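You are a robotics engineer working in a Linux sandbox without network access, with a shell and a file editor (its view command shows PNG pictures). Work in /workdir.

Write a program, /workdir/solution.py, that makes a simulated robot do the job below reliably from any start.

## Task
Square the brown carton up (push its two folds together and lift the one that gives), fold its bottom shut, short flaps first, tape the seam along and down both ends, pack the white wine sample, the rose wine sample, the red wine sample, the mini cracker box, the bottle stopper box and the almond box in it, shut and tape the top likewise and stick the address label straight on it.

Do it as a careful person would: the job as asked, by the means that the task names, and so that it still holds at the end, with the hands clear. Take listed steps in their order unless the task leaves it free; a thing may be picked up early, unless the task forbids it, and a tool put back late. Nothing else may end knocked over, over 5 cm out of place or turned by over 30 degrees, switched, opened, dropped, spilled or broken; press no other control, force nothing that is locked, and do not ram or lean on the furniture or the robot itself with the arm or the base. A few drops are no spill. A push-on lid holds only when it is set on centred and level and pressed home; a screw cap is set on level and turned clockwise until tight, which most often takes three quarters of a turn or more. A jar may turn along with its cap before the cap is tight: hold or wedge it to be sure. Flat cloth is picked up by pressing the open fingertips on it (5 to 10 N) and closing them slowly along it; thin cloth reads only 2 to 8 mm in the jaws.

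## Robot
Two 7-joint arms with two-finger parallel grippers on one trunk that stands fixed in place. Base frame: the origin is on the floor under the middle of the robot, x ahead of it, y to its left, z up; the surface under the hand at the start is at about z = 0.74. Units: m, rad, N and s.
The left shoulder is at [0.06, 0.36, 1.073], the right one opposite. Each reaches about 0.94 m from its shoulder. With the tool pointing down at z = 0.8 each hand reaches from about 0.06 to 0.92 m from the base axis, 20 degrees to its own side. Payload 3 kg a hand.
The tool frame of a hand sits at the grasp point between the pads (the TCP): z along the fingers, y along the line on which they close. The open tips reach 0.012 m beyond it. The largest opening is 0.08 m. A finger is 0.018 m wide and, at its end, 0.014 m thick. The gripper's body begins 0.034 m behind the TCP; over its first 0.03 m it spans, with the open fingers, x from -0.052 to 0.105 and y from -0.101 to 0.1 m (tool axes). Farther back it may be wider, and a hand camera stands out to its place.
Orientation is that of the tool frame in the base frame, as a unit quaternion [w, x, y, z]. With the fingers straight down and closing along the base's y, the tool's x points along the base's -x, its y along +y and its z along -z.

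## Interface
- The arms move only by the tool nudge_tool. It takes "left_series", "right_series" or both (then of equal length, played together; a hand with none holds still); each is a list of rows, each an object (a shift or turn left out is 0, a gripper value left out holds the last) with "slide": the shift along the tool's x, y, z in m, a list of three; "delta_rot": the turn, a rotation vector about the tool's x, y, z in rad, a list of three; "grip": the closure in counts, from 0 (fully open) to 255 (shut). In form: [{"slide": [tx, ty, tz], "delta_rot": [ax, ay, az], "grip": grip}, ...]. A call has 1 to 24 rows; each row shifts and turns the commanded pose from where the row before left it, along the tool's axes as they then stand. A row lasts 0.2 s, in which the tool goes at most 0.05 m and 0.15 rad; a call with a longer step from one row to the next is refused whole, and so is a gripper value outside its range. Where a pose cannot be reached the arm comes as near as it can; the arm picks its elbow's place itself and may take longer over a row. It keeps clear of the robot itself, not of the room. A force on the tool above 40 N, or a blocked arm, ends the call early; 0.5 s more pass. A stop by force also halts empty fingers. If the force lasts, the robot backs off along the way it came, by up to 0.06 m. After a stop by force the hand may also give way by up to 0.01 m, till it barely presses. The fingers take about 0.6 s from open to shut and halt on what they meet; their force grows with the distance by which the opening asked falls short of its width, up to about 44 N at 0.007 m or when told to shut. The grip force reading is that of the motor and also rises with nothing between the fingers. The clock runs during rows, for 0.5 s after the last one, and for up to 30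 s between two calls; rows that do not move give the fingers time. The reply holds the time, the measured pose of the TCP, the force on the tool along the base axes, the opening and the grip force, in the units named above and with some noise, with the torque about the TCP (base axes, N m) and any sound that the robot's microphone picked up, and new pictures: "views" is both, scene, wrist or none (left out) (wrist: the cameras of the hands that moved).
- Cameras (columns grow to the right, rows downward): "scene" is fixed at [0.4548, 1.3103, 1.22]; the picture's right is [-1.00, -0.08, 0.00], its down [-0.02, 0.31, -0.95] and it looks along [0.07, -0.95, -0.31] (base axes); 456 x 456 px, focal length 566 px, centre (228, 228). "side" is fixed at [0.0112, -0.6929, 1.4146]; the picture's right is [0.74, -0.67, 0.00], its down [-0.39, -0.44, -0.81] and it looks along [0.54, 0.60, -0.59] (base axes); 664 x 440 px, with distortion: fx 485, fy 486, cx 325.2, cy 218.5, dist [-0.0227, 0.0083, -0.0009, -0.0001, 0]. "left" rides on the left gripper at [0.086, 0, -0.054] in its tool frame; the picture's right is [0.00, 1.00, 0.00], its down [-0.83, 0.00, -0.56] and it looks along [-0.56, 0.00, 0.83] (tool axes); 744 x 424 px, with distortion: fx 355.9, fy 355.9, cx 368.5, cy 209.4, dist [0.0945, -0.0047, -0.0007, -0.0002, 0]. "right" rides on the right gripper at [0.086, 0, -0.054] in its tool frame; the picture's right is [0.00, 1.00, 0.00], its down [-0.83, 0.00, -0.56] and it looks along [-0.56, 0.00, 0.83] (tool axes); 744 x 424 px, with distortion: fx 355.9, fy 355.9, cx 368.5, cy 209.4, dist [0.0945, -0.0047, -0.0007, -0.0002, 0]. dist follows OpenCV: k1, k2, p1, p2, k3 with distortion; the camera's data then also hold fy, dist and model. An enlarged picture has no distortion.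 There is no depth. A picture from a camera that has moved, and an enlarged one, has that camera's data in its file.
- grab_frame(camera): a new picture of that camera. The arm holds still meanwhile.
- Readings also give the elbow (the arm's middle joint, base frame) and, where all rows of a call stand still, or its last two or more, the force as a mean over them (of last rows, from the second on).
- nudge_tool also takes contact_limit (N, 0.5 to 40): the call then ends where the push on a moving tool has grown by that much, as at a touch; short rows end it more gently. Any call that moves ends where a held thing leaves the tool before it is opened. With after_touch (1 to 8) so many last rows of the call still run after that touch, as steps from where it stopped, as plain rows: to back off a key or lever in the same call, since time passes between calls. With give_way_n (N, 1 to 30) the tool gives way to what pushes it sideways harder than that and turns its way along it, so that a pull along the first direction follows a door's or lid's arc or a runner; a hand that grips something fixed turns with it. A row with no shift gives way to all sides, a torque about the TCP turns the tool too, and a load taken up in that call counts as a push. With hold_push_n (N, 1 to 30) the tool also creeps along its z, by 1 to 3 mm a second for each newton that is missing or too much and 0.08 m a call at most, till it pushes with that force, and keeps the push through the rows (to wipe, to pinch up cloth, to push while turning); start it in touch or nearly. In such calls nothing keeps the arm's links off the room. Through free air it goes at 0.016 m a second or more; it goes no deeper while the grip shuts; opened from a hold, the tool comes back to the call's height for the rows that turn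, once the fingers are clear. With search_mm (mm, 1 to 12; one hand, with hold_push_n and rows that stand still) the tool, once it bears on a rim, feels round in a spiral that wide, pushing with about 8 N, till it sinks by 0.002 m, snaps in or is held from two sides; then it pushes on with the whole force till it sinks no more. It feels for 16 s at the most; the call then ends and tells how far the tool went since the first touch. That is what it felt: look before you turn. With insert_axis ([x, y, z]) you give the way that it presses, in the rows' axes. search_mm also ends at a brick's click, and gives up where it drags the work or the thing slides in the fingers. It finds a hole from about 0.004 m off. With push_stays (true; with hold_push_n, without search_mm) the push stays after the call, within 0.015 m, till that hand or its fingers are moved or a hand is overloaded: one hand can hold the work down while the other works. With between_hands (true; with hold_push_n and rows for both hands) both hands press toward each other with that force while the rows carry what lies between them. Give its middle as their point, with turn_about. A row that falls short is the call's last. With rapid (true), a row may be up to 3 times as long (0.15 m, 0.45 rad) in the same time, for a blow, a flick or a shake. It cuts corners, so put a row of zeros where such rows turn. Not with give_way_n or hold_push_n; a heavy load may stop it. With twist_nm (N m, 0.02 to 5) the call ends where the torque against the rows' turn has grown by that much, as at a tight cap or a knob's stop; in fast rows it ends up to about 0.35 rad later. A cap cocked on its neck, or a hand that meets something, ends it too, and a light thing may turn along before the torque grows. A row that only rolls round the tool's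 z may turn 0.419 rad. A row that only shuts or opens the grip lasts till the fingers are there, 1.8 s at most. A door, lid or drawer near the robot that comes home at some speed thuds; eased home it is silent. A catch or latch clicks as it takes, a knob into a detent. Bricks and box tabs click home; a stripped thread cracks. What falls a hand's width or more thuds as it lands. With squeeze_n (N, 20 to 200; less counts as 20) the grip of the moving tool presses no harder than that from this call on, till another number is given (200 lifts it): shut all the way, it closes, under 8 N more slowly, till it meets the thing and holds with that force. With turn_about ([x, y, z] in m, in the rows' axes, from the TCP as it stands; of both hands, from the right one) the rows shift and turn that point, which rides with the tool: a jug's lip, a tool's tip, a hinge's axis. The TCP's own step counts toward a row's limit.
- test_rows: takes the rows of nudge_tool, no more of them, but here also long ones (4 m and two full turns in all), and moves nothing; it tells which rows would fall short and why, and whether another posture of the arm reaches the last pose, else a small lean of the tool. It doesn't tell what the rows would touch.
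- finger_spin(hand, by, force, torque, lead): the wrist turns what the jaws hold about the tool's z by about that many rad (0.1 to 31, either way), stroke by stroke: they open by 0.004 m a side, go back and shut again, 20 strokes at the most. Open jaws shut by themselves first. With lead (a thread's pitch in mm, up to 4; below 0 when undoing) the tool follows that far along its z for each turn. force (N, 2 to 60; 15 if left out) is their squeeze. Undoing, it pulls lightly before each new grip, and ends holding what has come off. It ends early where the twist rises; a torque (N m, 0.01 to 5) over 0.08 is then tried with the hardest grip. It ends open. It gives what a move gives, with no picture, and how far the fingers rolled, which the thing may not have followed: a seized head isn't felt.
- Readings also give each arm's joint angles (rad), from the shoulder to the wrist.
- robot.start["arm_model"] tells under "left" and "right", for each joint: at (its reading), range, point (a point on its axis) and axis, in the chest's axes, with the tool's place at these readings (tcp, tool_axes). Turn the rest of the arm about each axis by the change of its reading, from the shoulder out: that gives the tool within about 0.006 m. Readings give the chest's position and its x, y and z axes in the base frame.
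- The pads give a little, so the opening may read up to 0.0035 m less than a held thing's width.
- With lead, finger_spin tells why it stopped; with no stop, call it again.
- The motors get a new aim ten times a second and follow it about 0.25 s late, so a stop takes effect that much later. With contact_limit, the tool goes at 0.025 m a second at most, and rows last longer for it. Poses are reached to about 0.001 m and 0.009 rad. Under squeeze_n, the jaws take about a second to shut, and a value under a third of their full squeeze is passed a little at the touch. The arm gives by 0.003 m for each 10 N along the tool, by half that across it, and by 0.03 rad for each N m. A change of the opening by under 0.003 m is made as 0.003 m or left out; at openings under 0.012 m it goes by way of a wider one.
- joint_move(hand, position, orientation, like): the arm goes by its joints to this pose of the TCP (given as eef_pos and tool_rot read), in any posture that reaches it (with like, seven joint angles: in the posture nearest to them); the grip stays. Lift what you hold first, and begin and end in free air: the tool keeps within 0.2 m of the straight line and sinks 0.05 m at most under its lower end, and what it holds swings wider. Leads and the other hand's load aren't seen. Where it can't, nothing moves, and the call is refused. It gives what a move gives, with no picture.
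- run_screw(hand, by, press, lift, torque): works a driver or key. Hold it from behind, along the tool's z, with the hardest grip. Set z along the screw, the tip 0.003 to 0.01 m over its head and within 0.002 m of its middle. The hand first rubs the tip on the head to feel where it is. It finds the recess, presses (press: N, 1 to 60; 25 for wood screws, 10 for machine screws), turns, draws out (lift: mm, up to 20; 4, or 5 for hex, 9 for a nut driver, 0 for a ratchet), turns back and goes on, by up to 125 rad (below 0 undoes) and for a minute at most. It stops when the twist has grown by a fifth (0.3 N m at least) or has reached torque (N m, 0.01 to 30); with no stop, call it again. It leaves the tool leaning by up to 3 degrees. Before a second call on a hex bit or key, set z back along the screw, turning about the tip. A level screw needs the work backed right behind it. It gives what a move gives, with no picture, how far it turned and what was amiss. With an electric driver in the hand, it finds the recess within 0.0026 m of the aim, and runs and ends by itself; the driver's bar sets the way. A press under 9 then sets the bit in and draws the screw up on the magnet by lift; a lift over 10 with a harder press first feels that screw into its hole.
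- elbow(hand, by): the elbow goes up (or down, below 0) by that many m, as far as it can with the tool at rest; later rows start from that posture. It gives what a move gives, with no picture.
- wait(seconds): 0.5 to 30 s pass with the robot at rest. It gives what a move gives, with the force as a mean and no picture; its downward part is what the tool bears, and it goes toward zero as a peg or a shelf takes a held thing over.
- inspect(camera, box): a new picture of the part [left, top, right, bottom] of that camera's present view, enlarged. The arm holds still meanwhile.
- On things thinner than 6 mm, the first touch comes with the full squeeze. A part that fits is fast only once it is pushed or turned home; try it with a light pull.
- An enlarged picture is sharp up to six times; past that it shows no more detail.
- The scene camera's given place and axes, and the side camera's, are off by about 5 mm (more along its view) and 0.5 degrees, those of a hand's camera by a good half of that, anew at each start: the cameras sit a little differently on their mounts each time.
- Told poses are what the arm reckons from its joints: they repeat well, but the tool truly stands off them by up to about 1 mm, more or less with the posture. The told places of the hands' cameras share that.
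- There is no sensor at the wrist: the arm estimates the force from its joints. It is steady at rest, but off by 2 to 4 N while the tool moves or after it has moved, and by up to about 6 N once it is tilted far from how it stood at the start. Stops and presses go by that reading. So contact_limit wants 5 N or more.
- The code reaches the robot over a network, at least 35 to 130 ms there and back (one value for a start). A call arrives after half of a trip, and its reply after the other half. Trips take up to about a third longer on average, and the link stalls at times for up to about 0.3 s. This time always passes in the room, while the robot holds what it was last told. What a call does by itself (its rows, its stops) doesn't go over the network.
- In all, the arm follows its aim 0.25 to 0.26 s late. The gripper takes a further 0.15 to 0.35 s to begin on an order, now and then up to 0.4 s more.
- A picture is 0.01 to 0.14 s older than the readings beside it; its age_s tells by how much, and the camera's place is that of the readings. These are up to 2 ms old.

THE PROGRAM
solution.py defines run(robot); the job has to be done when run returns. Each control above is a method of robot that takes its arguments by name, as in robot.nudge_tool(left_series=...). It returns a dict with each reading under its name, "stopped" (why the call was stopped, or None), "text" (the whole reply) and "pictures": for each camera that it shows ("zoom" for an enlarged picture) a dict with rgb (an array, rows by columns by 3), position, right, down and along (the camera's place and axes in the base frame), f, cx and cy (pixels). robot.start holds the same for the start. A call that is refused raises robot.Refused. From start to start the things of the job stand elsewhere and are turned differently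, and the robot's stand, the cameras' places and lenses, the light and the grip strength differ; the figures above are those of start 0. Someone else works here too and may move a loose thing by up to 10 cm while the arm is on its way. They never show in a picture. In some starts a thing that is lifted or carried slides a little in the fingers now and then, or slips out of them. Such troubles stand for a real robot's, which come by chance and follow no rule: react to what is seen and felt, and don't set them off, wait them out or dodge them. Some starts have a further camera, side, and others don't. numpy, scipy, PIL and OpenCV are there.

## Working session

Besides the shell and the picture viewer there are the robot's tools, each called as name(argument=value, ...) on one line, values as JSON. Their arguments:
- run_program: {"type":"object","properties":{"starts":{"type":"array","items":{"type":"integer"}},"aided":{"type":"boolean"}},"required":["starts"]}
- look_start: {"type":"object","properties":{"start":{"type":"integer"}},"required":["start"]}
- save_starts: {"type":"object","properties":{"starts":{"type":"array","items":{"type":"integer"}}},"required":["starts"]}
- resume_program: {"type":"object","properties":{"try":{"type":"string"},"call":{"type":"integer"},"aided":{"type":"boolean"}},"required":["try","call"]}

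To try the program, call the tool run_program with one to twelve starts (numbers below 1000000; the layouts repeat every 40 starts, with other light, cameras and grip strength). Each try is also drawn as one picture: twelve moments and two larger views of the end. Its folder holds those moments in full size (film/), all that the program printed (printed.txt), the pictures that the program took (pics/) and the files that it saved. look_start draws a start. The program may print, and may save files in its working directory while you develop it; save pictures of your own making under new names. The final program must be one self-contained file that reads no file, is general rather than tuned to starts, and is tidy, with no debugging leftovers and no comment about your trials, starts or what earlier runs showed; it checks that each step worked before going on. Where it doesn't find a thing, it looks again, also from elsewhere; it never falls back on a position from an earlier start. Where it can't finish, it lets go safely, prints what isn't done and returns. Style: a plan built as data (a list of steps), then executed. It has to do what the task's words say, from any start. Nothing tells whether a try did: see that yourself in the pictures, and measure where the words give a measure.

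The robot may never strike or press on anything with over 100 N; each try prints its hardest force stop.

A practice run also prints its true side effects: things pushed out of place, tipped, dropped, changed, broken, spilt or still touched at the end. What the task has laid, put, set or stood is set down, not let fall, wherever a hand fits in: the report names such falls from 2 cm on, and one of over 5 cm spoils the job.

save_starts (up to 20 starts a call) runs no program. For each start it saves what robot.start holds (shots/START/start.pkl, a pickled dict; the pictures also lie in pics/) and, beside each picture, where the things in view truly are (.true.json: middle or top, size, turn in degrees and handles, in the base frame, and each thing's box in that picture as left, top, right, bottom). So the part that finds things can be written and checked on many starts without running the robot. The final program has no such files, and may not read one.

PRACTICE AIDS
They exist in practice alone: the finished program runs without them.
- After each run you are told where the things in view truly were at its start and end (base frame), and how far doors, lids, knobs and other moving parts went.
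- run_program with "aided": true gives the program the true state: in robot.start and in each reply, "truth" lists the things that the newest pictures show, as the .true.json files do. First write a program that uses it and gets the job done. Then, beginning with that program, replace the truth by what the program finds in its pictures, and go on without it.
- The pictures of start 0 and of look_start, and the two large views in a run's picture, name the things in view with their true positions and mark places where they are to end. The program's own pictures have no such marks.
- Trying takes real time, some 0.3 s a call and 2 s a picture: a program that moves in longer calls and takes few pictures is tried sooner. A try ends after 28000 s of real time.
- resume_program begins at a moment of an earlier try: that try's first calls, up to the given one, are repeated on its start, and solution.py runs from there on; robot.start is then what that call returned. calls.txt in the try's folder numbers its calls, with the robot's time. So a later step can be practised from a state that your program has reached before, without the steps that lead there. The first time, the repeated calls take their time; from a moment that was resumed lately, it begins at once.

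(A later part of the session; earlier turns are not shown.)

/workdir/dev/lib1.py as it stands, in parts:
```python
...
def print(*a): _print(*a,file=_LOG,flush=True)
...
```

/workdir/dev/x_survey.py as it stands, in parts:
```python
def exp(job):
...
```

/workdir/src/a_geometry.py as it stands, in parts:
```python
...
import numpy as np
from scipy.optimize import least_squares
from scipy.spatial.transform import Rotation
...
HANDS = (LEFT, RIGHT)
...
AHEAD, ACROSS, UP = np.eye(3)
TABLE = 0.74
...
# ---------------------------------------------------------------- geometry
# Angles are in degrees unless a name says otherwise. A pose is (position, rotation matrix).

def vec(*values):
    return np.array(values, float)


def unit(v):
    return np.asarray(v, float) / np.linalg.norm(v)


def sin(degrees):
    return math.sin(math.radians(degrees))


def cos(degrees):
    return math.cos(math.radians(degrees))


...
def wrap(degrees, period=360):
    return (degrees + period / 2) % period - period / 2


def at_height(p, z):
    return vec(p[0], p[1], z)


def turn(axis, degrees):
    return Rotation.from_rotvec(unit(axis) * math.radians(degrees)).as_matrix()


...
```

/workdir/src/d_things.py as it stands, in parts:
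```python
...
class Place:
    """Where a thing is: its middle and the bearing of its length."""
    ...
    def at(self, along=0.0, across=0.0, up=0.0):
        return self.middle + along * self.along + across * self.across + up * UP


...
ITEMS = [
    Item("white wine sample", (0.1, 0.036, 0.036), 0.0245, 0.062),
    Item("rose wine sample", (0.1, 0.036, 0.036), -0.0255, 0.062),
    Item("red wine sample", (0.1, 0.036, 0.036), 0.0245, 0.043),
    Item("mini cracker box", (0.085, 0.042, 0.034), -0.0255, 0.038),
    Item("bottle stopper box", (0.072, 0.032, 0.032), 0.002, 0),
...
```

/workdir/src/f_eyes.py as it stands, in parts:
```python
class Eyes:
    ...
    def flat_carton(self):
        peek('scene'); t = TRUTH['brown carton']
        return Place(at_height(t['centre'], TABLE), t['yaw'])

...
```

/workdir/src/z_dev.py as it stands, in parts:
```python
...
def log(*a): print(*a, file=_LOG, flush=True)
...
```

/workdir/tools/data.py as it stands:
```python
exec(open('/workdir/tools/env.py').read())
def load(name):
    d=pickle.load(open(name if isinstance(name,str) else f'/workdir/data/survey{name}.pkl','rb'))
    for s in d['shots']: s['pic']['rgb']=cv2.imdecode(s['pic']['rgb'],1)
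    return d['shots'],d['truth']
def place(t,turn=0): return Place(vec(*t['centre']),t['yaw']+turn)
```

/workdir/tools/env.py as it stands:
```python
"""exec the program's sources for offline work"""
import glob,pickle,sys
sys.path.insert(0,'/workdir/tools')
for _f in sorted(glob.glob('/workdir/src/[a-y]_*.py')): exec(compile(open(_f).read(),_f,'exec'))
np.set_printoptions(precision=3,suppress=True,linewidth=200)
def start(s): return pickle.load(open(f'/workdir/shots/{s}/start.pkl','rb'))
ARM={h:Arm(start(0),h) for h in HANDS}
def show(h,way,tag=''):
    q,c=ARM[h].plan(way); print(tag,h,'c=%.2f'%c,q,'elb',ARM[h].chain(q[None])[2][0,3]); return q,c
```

View /workdir/view/a.png

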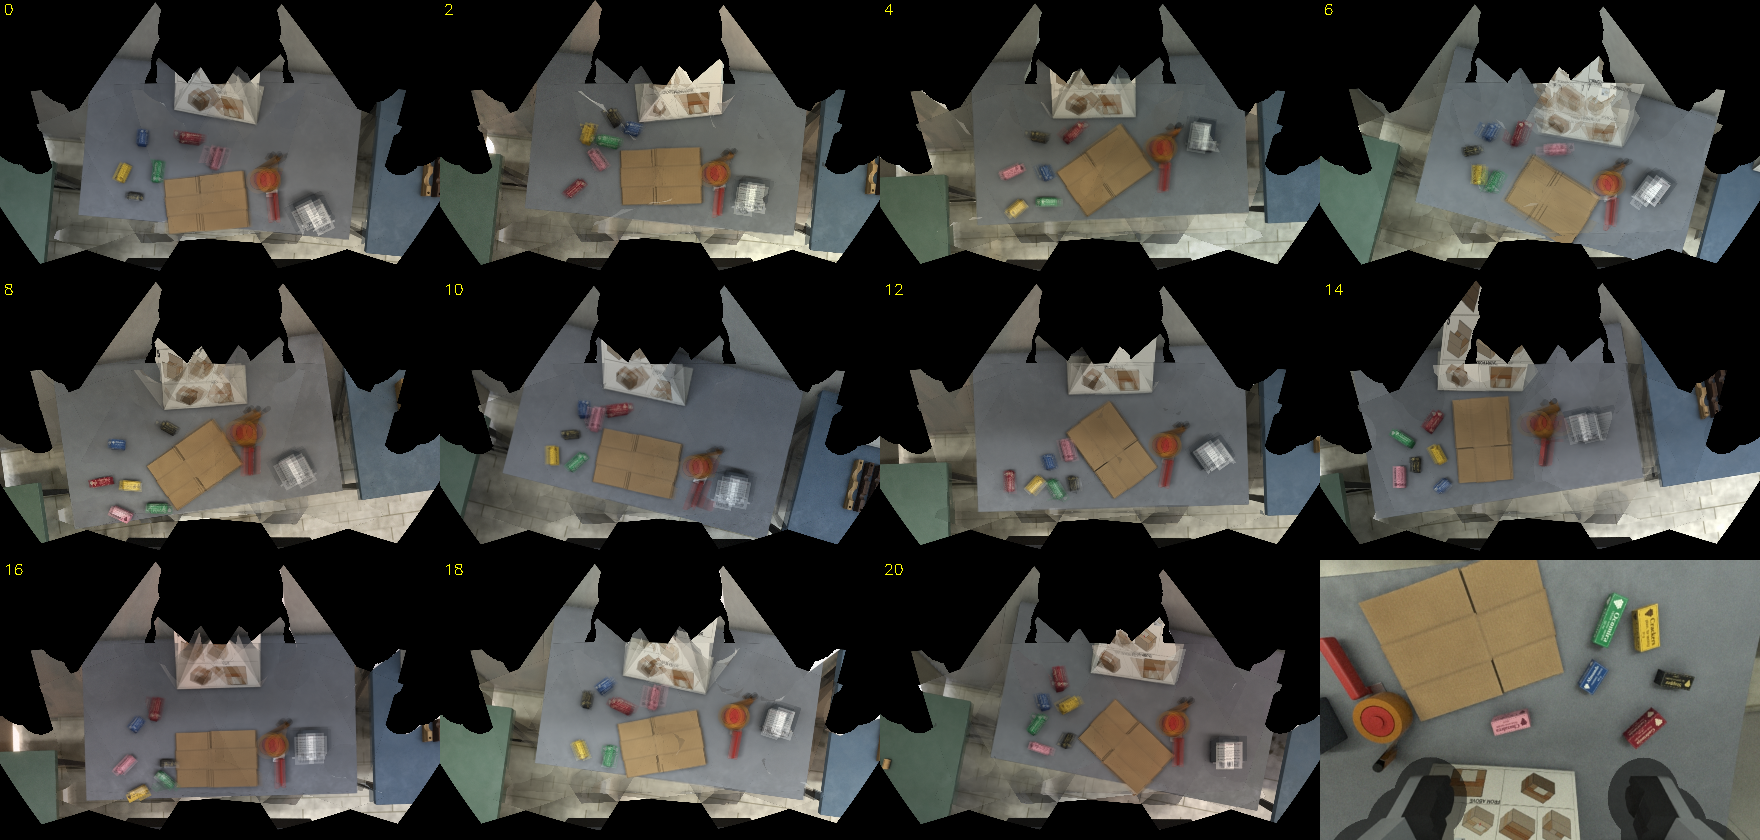

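```bash
cd /workdir && cp src/f_eyes.py dev/f_eyes_truth.py && cat > src/e_views.py <<'E'


# ---------------------------------------------------------------- pictures
# A thing is known by its paint and its faces, which are flat and have four corners each.

def tones(rgb):
    """Lightness, red against green and green against blue, all as logarithms."""
    r, g, b = np.moveaxis(np.log(rgb.astype(np.float32) + 12), -1, 0)
    return np.stack([(r + g + b) / 3, r - g, g - b], -1)


def likeness(colours, paint):
    """From 0 to 1, how well tones lie between the least and the most that a paint has."""
    least, most = np.float32(paint).T
    depth = np.minimum(colours - least, most - colours) / np.float32([0.15, 0.06, 0.06])
    return np.clip(depth.min(-1) + 0.5, 0, 1)


def sampled(image, pixels):
    """An image's values at a table of pixels, zero outside of it."""
    return cv2.remap(image, pixels.astype(np.float32), None, cv2.INTER_LINEAR)


@dataclass
class Camera:
    """What is learnt of a hand's camera: how it is shifted and turned on its mount, and the table's tones in it."""
    error: np.ndarray = field(default_factory=lambda: np.zeros(6))
    table: np.ndarray = field(default_factory=lambda: np.zeros(3, np.float32))


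class View:
    """A picture from a hand's camera."""

    def __init__(self, camera, picture):
        self.camera, self.picture = camera, picture
        self.tones = tones(cv2.GaussianBlur(picture["rgb"], (0, 0), 0.7))
        self.clear = np.ones(self.tones.shape[:2], np.float32)
        self.told = np.column_stack([picture[axis] for axis in ("right", "down", "along")])

    @property
    def position(self):
        return self.picture["position"] + self.told @ self.camera.error[:3]

    @property
    def axes(self):
        return self.told @ cv2.Rodrigues(self.camera.error[3:])[0]

    def pixels(self, points):
        local = (points - self.position) @ self.axes
        x, y = np.moveaxis(np.clip(local[..., :2] / np.maximum(local[..., 2:], 1e-3), -2, 2), -1, 0)
        k1, k2, p1, p2, k3 = self.picture.get("dist", np.zeros(5))
        square = np.minimum(x * x + y * y, 2)
        stretch = 1 + square * (k1 + square * (k2 + square * k3))
        u = x * stretch + 2 * p1 * x * y + p2 * (square + 2 * x * x)
        v = y * stretch + 2 * p2 * x * y + p1 * (square + 2 * y * y)
        f = self.picture["f"]
        return np.stack([self.picture["cx"] + f * u, self.picture["cy"] + self.picture.get("fy", f) * v], -1)

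    def colours(self, points):
        """The tones, less the table's, at a table of points, and how clearly each is seen."""
        pixels = self.pixels(points)
        return sampled(self.tones, pixels) - self.camera.table, sampled(self.clear, pixels)

    def hide(self, middles, radii):
        """Marks what balls cover as not to be looked at."""
        depths = (middles - self.position) @ self.axes[:, 2]
        ranges = np.linalg.norm(middles - self.position, axis=1)
        for pixel, depth, reach, radius in zip(self.pixels(middles), depths, ranges, radii):
            if depth > 0.45 * reach > radius / 2:
                size = self.picture["f"] * (radius + 0.005) * reach / depth ** 2
                cv2.circle(self.clear, np.round(pixel).astype(int).tolist(), round(size), 0, -1)

    def planes(self, faces):
        """For each edge of the faces, the normal of the plane through it and the camera."""
        corners = faces - self.position
        return unit(np.cross(corners, np.roll(corners, -1, 1))).reshape(-1, 3)

    def outline(self, faces):
        """Points on the faces' common outline: their edges, their places from the camera, and the way outward."""
        corners, planes = faces - self.position, self.planes(faces)
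        first, second = corners.reshape(-1, 3), np.roll(corners, -1, 1).reshape(-1, 3)
        counts = np.clip(np.linalg.norm(unit(second) - unit(first), axis=1) / 0.012, 1, 20).astype(int)
        edges = np.repeat(np.arange(len(counts)), counts)
        shares = np.concatenate([(np.arange(count) + 0.5) / count for count in counts])
        points = first[edges] + (second - first)[edges] * shares[:, None]
        outward = planes * -np.sign((planes * np.repeat(corners.mean(1), 4, 0)).sum(1, keepdims=True))
        beside = (unit(points) + 0.001 * outward[edges]) @ outward.T
        free = ~(beside.reshape(len(points), -1, 4) < 0).all(2).any(1)
        return edges[free], points[free], outward[edges[free]]

    def borders(self, faces, paint, reach):
        """Where paint ends near the faces' outline: edges, rays in the camera's axes, and how sharply (0 to 1)."""
        edges, points, outward = self.outline(faces)
        ranges = np.linalg.norm(points, axis=1, keepdims=True)
        offsets = ranges * 0.002 * np.arange(-1, 1.001, 1 / min(45, 7 + round(2500 * reach)))
        offsets *= offsets.shape[1] // 2
        colours, clear = self.colours(self.position + points[:, None] + offsets[..., None] * outward[:, None])
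        drop = correlate1d(likeness(colours, paint), vec(1, 1, 1, 1, 0, -1, -1, -1, -1) / 4)
        contrast = np.linalg.norm(correlate1d(colours, vec(1, 0, -1), 1), axis=2)
        score = np.maximum(drop, 0) * contrast * np.exp(-0.5 * (offsets / reach) ** 2) * (minimum_filter1d(clear, 9) == 1)
        rows, best = np.arange(len(score)), score[:, 1:-1].argmax(1) + 1
        before, peak, after = (score[rows, best + i] for i in (-1, 0, 1))
        nudge = np.clip((after - before) / (4 * peak - 2 * before - 2 * after + 1e-9), -0.5, 0.5)
        found = points + outward * (offsets[rows, best] + 0.002 * ranges[:, 0] * nudge)[:, None]
        sharpness = np.clip(drop[rows, best] * 2, 0, 1) * np.clip(peak / 0.03, 0, 1)
        seen = minimum_filter1d(clear, 13)[:, offsets.shape[1] // 2] == 1
        return edges[seen], found[seen] @ self.axes, sharpness[seen]


@dataclass
class Guess:
    """A thing's faces as they depend on some values, and how far off the values may be.

    After a fit, "seen" counts the points of its outline in the pictures, and "match" is the share that lie on borders.
    """
    paint: tuple
    faces: object
    values: np.ndarray
    spread: np.ndarray
    seen: int = 0
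    match: float = 0.0


def fit(views, guesses, reaches=(0.012, 0.006, 0.003), cameras=()):
    """Moves the guesses, and any cameras on their mounts, till the outlines lie on the borders in the views."""
    slots = [(guess, "values") for guess in guesses] + [(camera, "error") for camera in cameras]
    first = [getattr(*slot) for slot in slots]
    spread = np.concatenate([guess.spread for guess in guesses] + [np.repeat([0.003, 0.005], 3)] * len(cameras))
    cuts = np.cumsum([len(values) for values in first])[:-1]

    def gaps(guess, borders):
        faces = guess.faces(guess.values)
        return np.concatenate([(view.planes(faces)[edges] @ view.axes * rays).sum(1)
                               for view, (edges, rays, _) in zip(views, borders)])

    def misfit(steps, reach):
        for slot, values, change in zip(slots, first, np.split(steps * spread, cuts)):
            setattr(*slot, values + change)
        off = np.concatenate(list(map(gaps, guesses, found))) / (reach / 3)
        return np.append(np.sign(off) * np.sqrt(np.concatenate(weights) * np.log1p(off ** 2)), steps)

    steps = np.zeros(len(spread))
    for reach in reaches:
        found = [[view.borders(guess.faces(guess.values), guess.paint, reach) for view in views] for guess in guesses]
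        weights = [np.concatenate([sharpness for _, _, sharpness in borders]) for borders in found]
        steps = least_squares(misfit, steps, args=(reach,), ftol=1e-3, max_nfev=8).x
        misfit(steps, reach)
    for guess, borders, weight in zip(guesses, found, weights):
        guess.seen = len(weight)
        guess.match = weight @ (np.abs(gaps(guess, borders)) < reaches[-1]) / max(guess.seen, 1)


def chart(views, paint, level, cell):
    """The points of a level grid over the table, and how much the views show a paint at each."""
    x, y = np.meshgrid(np.arange(0.1, 1.4, cell), np.arange(-0.95, 0.95, cell))
    points = np.stack([x, y, np.full_like(x, level)], -1)
    seen = [view.colours(points) for view in views]
    painted = sum(likeness(colours, paint) * clear for colours, clear in seen)
    return points, painted / (sum(clear for _, clear in seen) + 0.2)


def search(points, painted, faces, yaws):
    """The place on a chart where the faces, seen from above, best cover the paint and leave none around them."""
    cell = points[0, 1, 0] - points[0, 0, 0]
    half = math.ceil(np.linalg.norm(faces[..., :2], axis=2).max() / cell) + 6
    best = -np.inf, None
    for yaw in yaws:
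        inside = np.zeros((2 * half + 1, 2 * half + 1), np.float32)
        for face in (faces @ turn(UP, yaw).T)[..., :2] / cell + half:
            cv2.fillConvexPoly(inside, np.round(face).astype(np.int32), 1)
        around = cv2.dilate(inside, cv2.getStructuringElement(cv2.MORPH_ELLIPSE, (11, 11))) - inside
        score = cv2.filter2D(painted, -1, inside / inside.sum() - around / around.sum(), borderType=cv2.BORDER_CONSTANT)
        if score.max() > best[0]:
            best = score.max(), Place(at_height(points.reshape(-1, 3)[score.argmax()], TABLE), yaw)
    return best
E
python3 - <<'E'
import re
p='/workdir/src/a_geometry.py'; s=open(p).read()
s=s.replace("from scipy.optimize import least_squares","from scipy.ndimage import correlate1d, minimum_filter1d\nfrom scipy.optimize import least_squares")
s=s.replace("    return np.asarray(v, float) / np.linalg.norm(v)","    return v / (np.linalg.norm(v, axis=-1, keepdims=True) + 1e-12)")
open(p,'w').write(s)
E
cat > /tmp/common.py <<'E'
exec(open('/workdir/tools/data.py').read())
import time
def views_of(shots,cams):
    out=[]
    for s in shots:
        v=View(cams[s['hand']],s['pic']); r=s['reading']; h=s['hand']
        w,x,y,z=r[h+'_tool_rot']; R=Rotation.from_quat([x,y,z,w]).as_matrix(); p=np.array(r[h+'_eef_pos'])
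        W=r[h+'_grip_width']/2
        B=np.array([[0,sg*(W+o),zz] for sg in(1,-1) for o,zz in((.007,.003),(.009,-.01),(.013,-.022),(.017,-.034))])
        v.hide(p+B@R.T,np.full(8,.009)); out.append(v)
    return out
def balance(V,cams):
    x,y=np.meshgrid(np.arange(.45,.9,.01),np.arange(-.55,.55,.01)); P=np.stack([x,y,x*0+TABLE],-1)
    for c in cams.values():
        S=[v.colours(P) for v in V if v.camera is c]
        S=np.concatenate([a[b==1] for a,b in S]); m=np.median(S,0)
        c.table=np.median(S[np.abs(S-m)[:,1:].max(1)<0.08],0)
def prism(outline,low,high):
    n=len(outline); a=np.c_[outline,np.full(n,low)]; b=np.c_[outline,np.full(n,high)]
    nx=lambda p,k=1:np.roll(p,-k,0)
    return np.concatenate([np.stack([a,nx(a),nx(b),b],1),np.stack([b,nx(b),nx(b,n//2),nx(b,n//2+1)],1)[:n//2 if n>4 else 1]])
def block(x0,x1,y0,y1,z0,z1): return prism(np.array([[x0,y0],[x1,y0],[x1,y1],[x0,y1]]),z0,z1)
def disc(x,y,r,z0,z1): return prism(np.array([[x+r*cos(a),y+r*sin(a)] for a in range(0,360,20)]),z0,z1)
def placed(F): return lambda v: F@turn(UP,v[2]).T+vec(v[0],v[1],TABLE)
def draw(v,guesses,reach=None,k=1):
    im=cv2.resize(v.picture['rgb'],None,fx=k,fy=k,interpolation=cv2.INTER_CUBIC)
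    for g in guesses:
        F=g.faces(g.values); e,p,o=v.outline(F)
        for q in v.pixels(v.position+p): cv2.circle(im,np.int32((q+.5)*k).tolist(),1,(0,255,255),-1)
        if reach:
            e,r,s=v.borders(F,g.paint,reach)
            for q,w in zip(v.pixels(v.position+r@v.axes.T),s):
                if w>.3: cv2.circle(im,np.int32((q+.5)*k).tolist(),1,(255,0,255),-1)
    return im
def sheet(ims,cols,w=None):
    if w: ims=[cv2.resize(i,(w,w*i.shape[0]//i.shape[1]),interpolation=cv2.INTER_AREA) for i in ims]
    H=max(i.shape[0] for i in ims); W=max(i.shape[1] for i in ims); ims=[np.pad(i,((0,H-i.shape[0]),(0,W-i.shape[1]),(0,0))) for i in ims]
    while len(ims)%cols: ims.append(ims[0]*0)
    cv2.imwrite('/workdir/view/a.png',np.vstack([np.hstack(ims[i:i+cols]) for i in range(0,len(ims),cols)])[...,::-1])
ANY=(-9,9)
PAINT={'white wine sample':(ANY,(-9,-.13),(.05,9)),'rose wine sample':((-.35,9),(.2,.55),(-.17,.08)),'red wine sample':((-9,0),(.4,9),(-.25,.1)),
 'mini cracker box':(ANY,(0,.33),(.55,9)),'bottle stopper box':((-9,-.4),(-.12,.17),(-.02,.5)),'almond box':(ANY,(-9,-.04),(-9,-.1))}
CARD=((-1.2,.7),(.11,.36),(.19,.52)); RED=(ANY,(.5,9),(-.05,.35))
E
cat > /tmp/v2.py <<'E'
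exec(open('/tmp/common.py').read())
for n in map(int,sys.argv[1:]):
    shots,truth=load(n); cams={h:Camera() for h in HANDS}; A=views_of(shots,cams); V=A[:8]; balance(V,cams)
    t0=time.time(); G={}; sc=[]
    for it in ITEMS:
        l,w,h=it.size; F=block(-l/2,l/2,-w/2,w/2,0,h)
        P,C=chart(V,PAINT[it.name],TABLE+h*.75,.004); s,pl=search(P,C,F,range(0,180,10))
        G[it.name]=Guess(PAINT[it.name],placed(F),vec(*pl.middle[:2],pl.yaw),vec(.02,.02,10)); sc.append(s)
    F=block(-.12,.29,-.1365,.1365,0.004,.012)
    P,C=chart(V,CARD,TABLE+.01,.006); s,pl=search(P,C,F,range(0,180,4))
    if abs(wrap(pl.yaw-truth['brown carton']['yaw']))>90: pl=Place(pl.at(.17),pl.yaw+180)
    G['brown carton']=Guess(CARD,placed(F),vec(*pl.middle[:2],pl.yaw),vec(.02,.02,10)); sc.append(s)
    def rep(tag): print(n,tag,'%.1fs'%(time.time()-t0),' | '.join('%4.1f %4.1f %4.1f %.2f'%(*(1000*(g.values[:2]-truth[k]['centre'][:2])),wrap(g.values[2]-truth[k]['yaw'],180),g.match) for k,g in G.items()))
    print(np.round(sc,2)); rep('c')
    for g in G.values(): fit(V,[g],(.012,.008))
    rep('f')
    fit(V,list(G.values()),(.008,.004,.003),list(cams.values())); rep('j')
    print([np.round(c.error*1000,1) for c in cams.values()])
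sheet([draw(v,G.values()) for v in (A[0],A[3],A[12],A[14])],2)
E
python3 /tmp/v2.py 0 3 7
```

```text
[0.7  0.67 0.56 0.79 0.65 0.66 0.88]
0 c 1.6s  2.0  0.0 -2.0 0.00 | -2.0  2.0 -3.0 0.00 |  1.0  1.0 -2.0 0.00 | -1.0  0.0  6.0 0.00 | -311.0 -732.0  7.0 0.00 | -12.0  4.0 -4.0 0.00 | -2.8  2.1  0.0 0.00
0 f 1.9s -0.6  1.8 -0.2 1.00 |  0.2  1.2  0.5 0.95 | -2.6  0.8  0.5 0.97 | -1.3  1.3  0.6 1.00 | -328.2 -753.3  6.6 0.73 | -2.7  1.3 -0.1 0.94 | -2.2  2.1  0.3 0.97
0 j 3.4s  1.0  1.7  0.2 0.99 |  0.7  1.3 -0.4 0.92 | -0.1  1.2  1.0 0.98 | -0.0  1.7  0.3 0.99 | -319.6 -781.8  6.9 0.61 | -0.1  2.2  0.8 0.97 | -1.1  0.7  0.2 0.86
[array([ 0.5,  0.4, -0.2, -3.9, -1.6, -2.5]), array([-2.2, -0.1,  6.7, -0.6,  7.4, -5.4])]
[0.7  0.69 0.5  0.77 0.61 0.62 0.87]
3 c 1.7s  1.0 -6.0  3.0 0.00 |  3.0 -7.0  1.0 0.00 |  4.0 -3.0 -2.0 0.00 |  1.0 -4.0  1.0 0.00 | -420.0 -855.0 85.0 0.00 | -2.0 -6.0 -4.0 0.00 | -5.8 -6.9  1.0 0.00
3 f 1.9s  1.9 -2.7 -0.2 0.96 |  6.0 -5.4 -0.9 0.93 |  3.4 -3.6 -0.7 0.83 |  4.2 -5.7 -0.2 0.96 | -433.8 -858.3 85.1 0.75 | -3.3 -6.0 -1.2 0.86 | -0.9 -5.5 -0.5 0.92
3 j 3.4s -1.2  1.0  0.4 0.99 |  1.3  0.2 -0.3 0.96 |  0.0  0.1 -0.3 0.83 |  0.6 -0.4  0.5 0.94 | -430.0 -876.6 85.0 0.51 |  0.2 -0.2 -0.3 0.99 | -0.8 -0.7 -0.2 0.93
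[array([ 1.9,  0.4,  1.7,  4.6,  7.4, -3.3]), array([-3.1, -0.7,  1.8, -4.4,  5.9,  2.7])]
[0.69 0.57 0.58 0.81 0.64 0.7  0.88]
7 c 1.6s  1.0  1.0  5.0 0.00 | -1.0  2.0 -6.0 0.00 |  1.0  0.0 -1.0 0.00 |  1.0  5.0  2.0 0.00 | -219.0 -438.0 20.0 0.00 | -2.0  2.0 -7.0 0.00 | -1.5  2.4  0.0 0.00
7 f 1.8s  0.4  3.3 -0.6 0.99 | -1.8 -0.5 -0.1 0.91 |  0.1  2.8 -0.1 0.93 |  0.3  4.3 -0.3 0.93 | -234.3 -448.6 20.0 0.71 | -0.6  3.2 -1.0 0.94 | -0.3 -0.3 -0.0 0.90
7 j 3.5s  1.3  0.3  0.0 0.98 |  2.8  0.2 -0.3 0.94 |  1.2  0.9  0.5 0.96 |  0.9  0.8 -0.1 0.95 | -226.2 -449.1 20.2 0.50 |  1.0  1.1 -0.2 0.98 |  2.0 -0.5  0.1 0.81
[array([-2. ,  1.1, -0.5,  1.8, -2.9, -6.8]), array([ 1.8,  1.7,  1.5, -2.7,  6.4, -0.3])]
```

```bash
cd /workdir && cat > /tmp/v3.py <<'E'
exec(open('/tmp/common.py').read())
GREY=((-.55,.5),(-.05,.05),(-.06,.06)); PAPER=((.15,9),(-.08,.15),(-.05,.25))
def gunF(v): return np.concatenate([block(v[0],v[1],v[2],v[3],v[4],v[5]),disc(v[6],v[7],v[8],v[9]-.001,v[9])])
def leafF(v):
    w,d,h,z=v; a,b,c,e,f,g=[vec(*p) for p in((-w,-d,z),(w,-d,z),(w,0,h),(-w,0,h),(w,d,z),(-w,d,z))]
    return np.array([[a,b,c,e],[e,c,f,g]])
for n in map(int,sys.argv[1:]):
    shots,truth=load(n); cams={h:Camera() for h in HANDS}; A=views_of(shots,cams); V=A[:8]; balance(V,cams)
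    G={}
    tv=lambda k:vec(*truth[k]['centre'][:2],truth[k]['yaw'])
    for it in ITEMS:
        l,w,h=it.size; G[it.name]=Guess(PAINT[it.name],placed(block(-l/2,l/2,-w/2,w/2,0,h)),tv(it.name),vec(1e-5,1e-5,.01))
    fit(V,list(G.values()),(.01,.004,.003),list(cams.values()))
    H={}
    H['gun']=Guess(RED,lambda v:placed(gunF(v))(tv('red tape gun')),vec(-.155,-.024,-.029,-.007,.014,.044,.036,.009,.037,.056),np.full(10,.005))
    H['leaf']=Guess(PAPER,lambda v:placed(leafF(v))(tv('carton leaflet')),vec(.21,.0965,.265,0),vec(.01,.01,.01,1e-5))
    H['label']=Guess(PAPER,lambda v:placed(block(*v[:4],v[4]-.0001,v[4]))(tv('address label')+[0,0,90]),vec(-.057,.057,-.038,.038,.075),np.full(5,.005))
    H['blank']=Guess(CARD,lambda v:placed(block(*v[:4],v[4]-.0001,v[4]))(tv('brown carton')),vec(-.12,.29,-.1365,.1365,.012),np.full(5,.005))
    F=block(-.4,.4,-.685,.685,-.0001,0); P,C=chart(V,GREY,TABLE,.015); s,pl=search(P,C,F,range(-24,25,3))
    H['table']=Guess(GREY,lambda v:placed(block(-.4,v[3],-v[4],v[4],-.0001,0))(v),vec(*pl.middle[:2],pl.yaw,.4,.685),vec(.05,.05,5,.05,.05))
    for k,g in H.items(): fit(A,[g],(.03,.012,.006) if k=='table' else (.008,.004,.003)); print(n,k,np.round(g.values,4).tolist(),g.seen,'%.2f'%g.match)
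    print(s,pl,truth['carton leaflet']['yaw']+90)
sheet([draw(v,H.values()) for v in (A[1],A[3],A[8],A[11])],2)
E
python3 /tmp/v3.py 0 3 8 7
```

```text
0 gun [-0.1503, -0.0207, -0.0268, -0.0064, 0.0127, 0.0395, 0.0376, 0.0104, 0.0361, 0.0529] 849 0.96
0 leaf [0.2105, 0.092, 0.2135, 0.0] 292 0.86
0 label [-0.0567, 0.0586, -0.0395, 0.0378, 0.0728] 658 0.94
0 blank [-0.1185, 0.2906, -0.1365, 0.1357, 0.0089] 862 0.87
0 table [0.764, -0.0066, -5.0084, 0.3976, 0.6784] 402 0.83
0.6133422 Place(middle=array([ 0.76 , -0.005,  0.74 ]), yaw=-6) -11.0
3 gun [-0.1533, -0.024, -0.0292, -0.0088, 0.0143, 0.0424, 0.0356, 0.0079, 0.0364, 0.0539] 890 0.99
3 leaf [0.2104, 0.0923, 0.2316, 0.0] 220 0.90
3 label [-0.0586, 0.0571, -0.041, 0.0363, 0.0766] 845 0.97
3 blank [-0.1198, 0.2888, -0.1376, 0.1361, 0.0102] 1074 0.86
3 table [0.7916, 0.109, 4.7532, 0.3997, 0.6811] 393 0.82
0.47072998 Place(middle=array([0.79, 0.1 , 0.74]), yaw=6) 5.0
8 gun [-0.1512, -0.0221, -0.0271, -0.0059, 0.0144, 0.0419, 0.0372, 0.0097, 0.0361, 0.0533] 882 0.98
8 leaf [0.2107, 0.0921, 0.2246, 0.0] 233 0.84
8 label [-0.0577, 0.0583, -0.0382, 0.0397, 0.0732] 729 0.88
8 blank [-0.1188, 0.2897, -0.1364, 0.1371, 0.011] 998 0.84
8 table [0.7449, 0.1094, 8.0977, 0.3975, 0.6795] 416 0.90
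0.5385115 Place(middle=array([0.745, 0.1  , 0.74 ]), yaw=9) 4.0
7 gun [-0.1486, -0.0198, -0.0268, -0.0075, 0.0097, 0.0386, 0.0394, 0.0101, 0.0361, 0.0504] 881 0.99
7 leaf [0.2101, 0.0925, 0.2269, 0.0] 265 0.86
7 label [-0.054, 0.0616, -0.0395, 0.0383, 0.0711] 634 0.90
7 blank [-0.1173, 0.2892, -0.1355, 0.1388, 0.0056] 1141 0.90
7 table [0.7617, -0.1249, -4.8803, 0.4001, 0.6775] 400 0.91
0.5774437 Place(middle=array([ 0.76, -0.14,  0.74]), yaw=-6) -2.0
```

View /workdir/view/a.png

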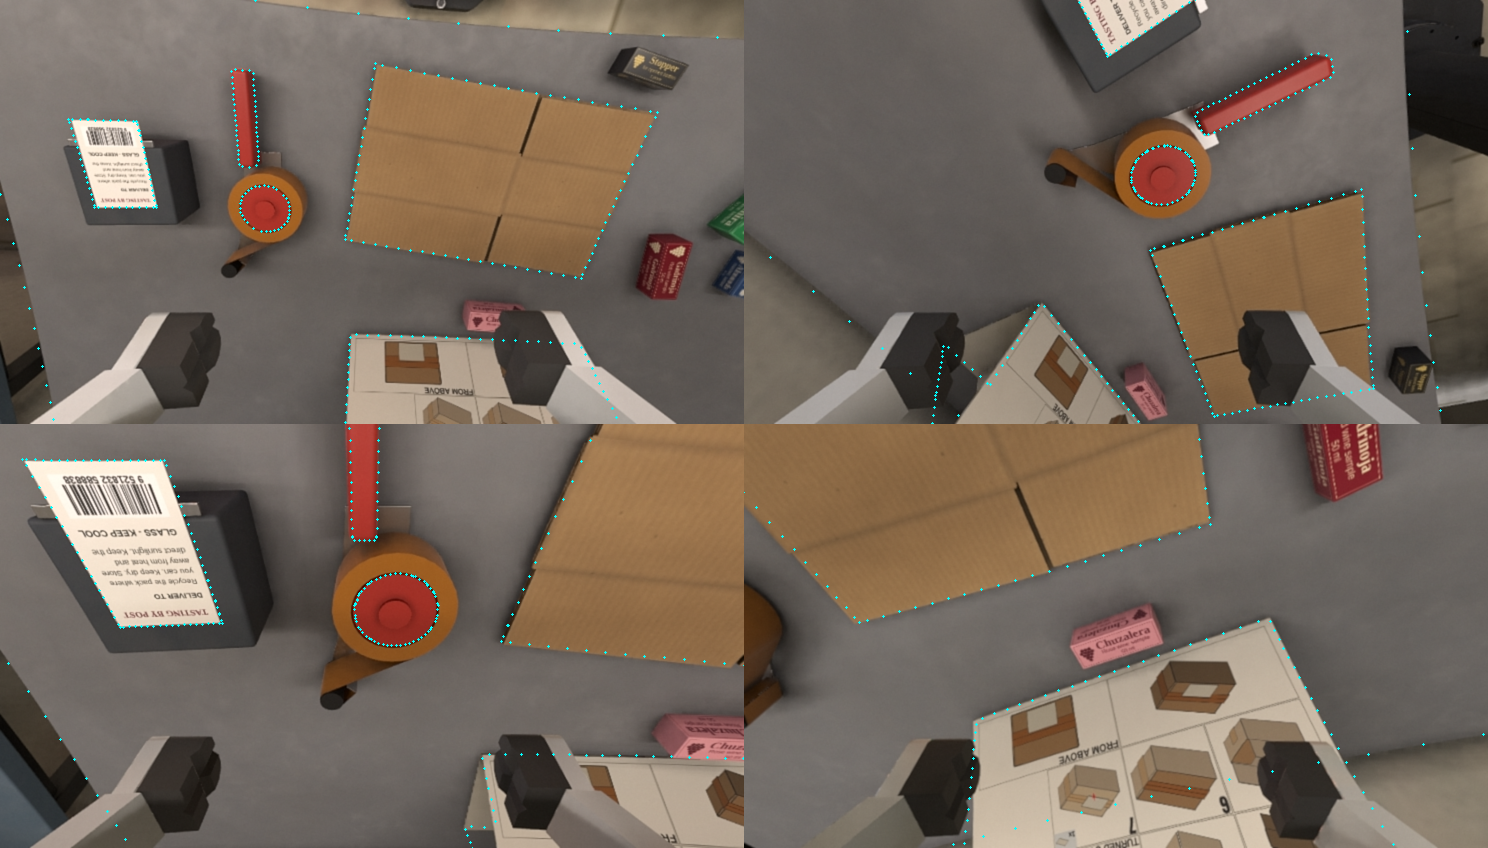

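```bash
cd /workdir && cat > /tmp/v4.py <<'E'
exec(open('/tmp/v3.py').read().split('for n in')[0])
R={}
for n in (0,1,3,4,5,6,7,8,10,11):
    shots,truth=load(n); cams={h:Camera() for h in HANDS}; A=views_of(shots,cams); V=A[:8]; balance(V,cams)
    H={}
    tv=lambda k:vec(*truth[k]['centre'][:2],truth[k]['yaw'])
    for it in ITEMS:
        H[it.name]=Guess(PAINT[it.name],lambda v,k=it.name:placed(block(-v[0]/2,v[0]/2,-v[1]/2,v[1]/2,v[3],v[2]))(tv(k)),vec(*it.size,0),np.full(4,.002))
    H['gun']=Guess(RED,lambda v:placed(gunF(v))(tv('red tape gun')),vec(-.153,-.024,-.029,-.007,.014,.044,.036,.009,.036,.055),np.full(10,.003))
    H['leaf']=Guess(PAPER,lambda v:placed(leafF(v))(tv('carton leaflet')),vec(.21,.092,.24,0),vec(.01,.01,.03,1e-5))
    H['label']=Guess(PAPER,lambda v:placed(block(-v[0],v[0],-v[1],v[1],.0749,.075))(tv('address label')+[0,0,90]),vec(.057,.038),np.full(2,.002))
    H['blank']=Guess(CARD,lambda v:placed(block(v[0],v[1],-v[2],v[2],v[3]-.0001,v[3]))(tv('brown carton')),vec(-.12,.29,.1365,.012),np.full(4,.003))
    fit(A[:10],list(H.values()),(.01,.004,.003),list(cams.values()))
    for k,g in H.items(): R.setdefault(k,[]).append(g.values)
np.set_printoptions(precision=1)
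for k,v in R.items(): print(k,np.median(v,0)*1000,np.std(v,0)*1000)
E
time python3 /tmp/v4.py
```

```text
white wine sample [100.1  36.7  36.5   1.5] [0.4 0.5 1.  1.3]
rose wine sample [100.1  36.   37.4   1.8] [0.3 0.8 0.6 1.2]
red wine sample [98.8 34.8 36.2  2.1] [0.3 0.8 1.5 1.6]
mini cracker box [83.6 40.5 35.   2.9] [0.5 0.7 0.9 1. ]
bottle stopper box [71.2 31.6 30.6 -0.3] [0.9 1.  1.1 1.9]
almond box [67.3 41.9 30.2  1.2] [0.5 0.7 1.  1. ]
gun [-151.6  -22.8  -27.1   -6.2   14.8   41.7   36.4   10.2   36.2   53.6] [0.7 0.8 0.6 0.5 1.  0.9 0.7 0.6 0.1 0.8]
leaf [210.5  92.2 193.    0. ] [ 0.5  0.7 12.2  0. ]
label [57.8 38.7] [0.3 0.1]
blank [-118.5  288.2  136.8    8.9] [0.8 1.1 0.6 1.8]
real	0m45.677s
user	0m57.612s
sys	0m0.148s
```

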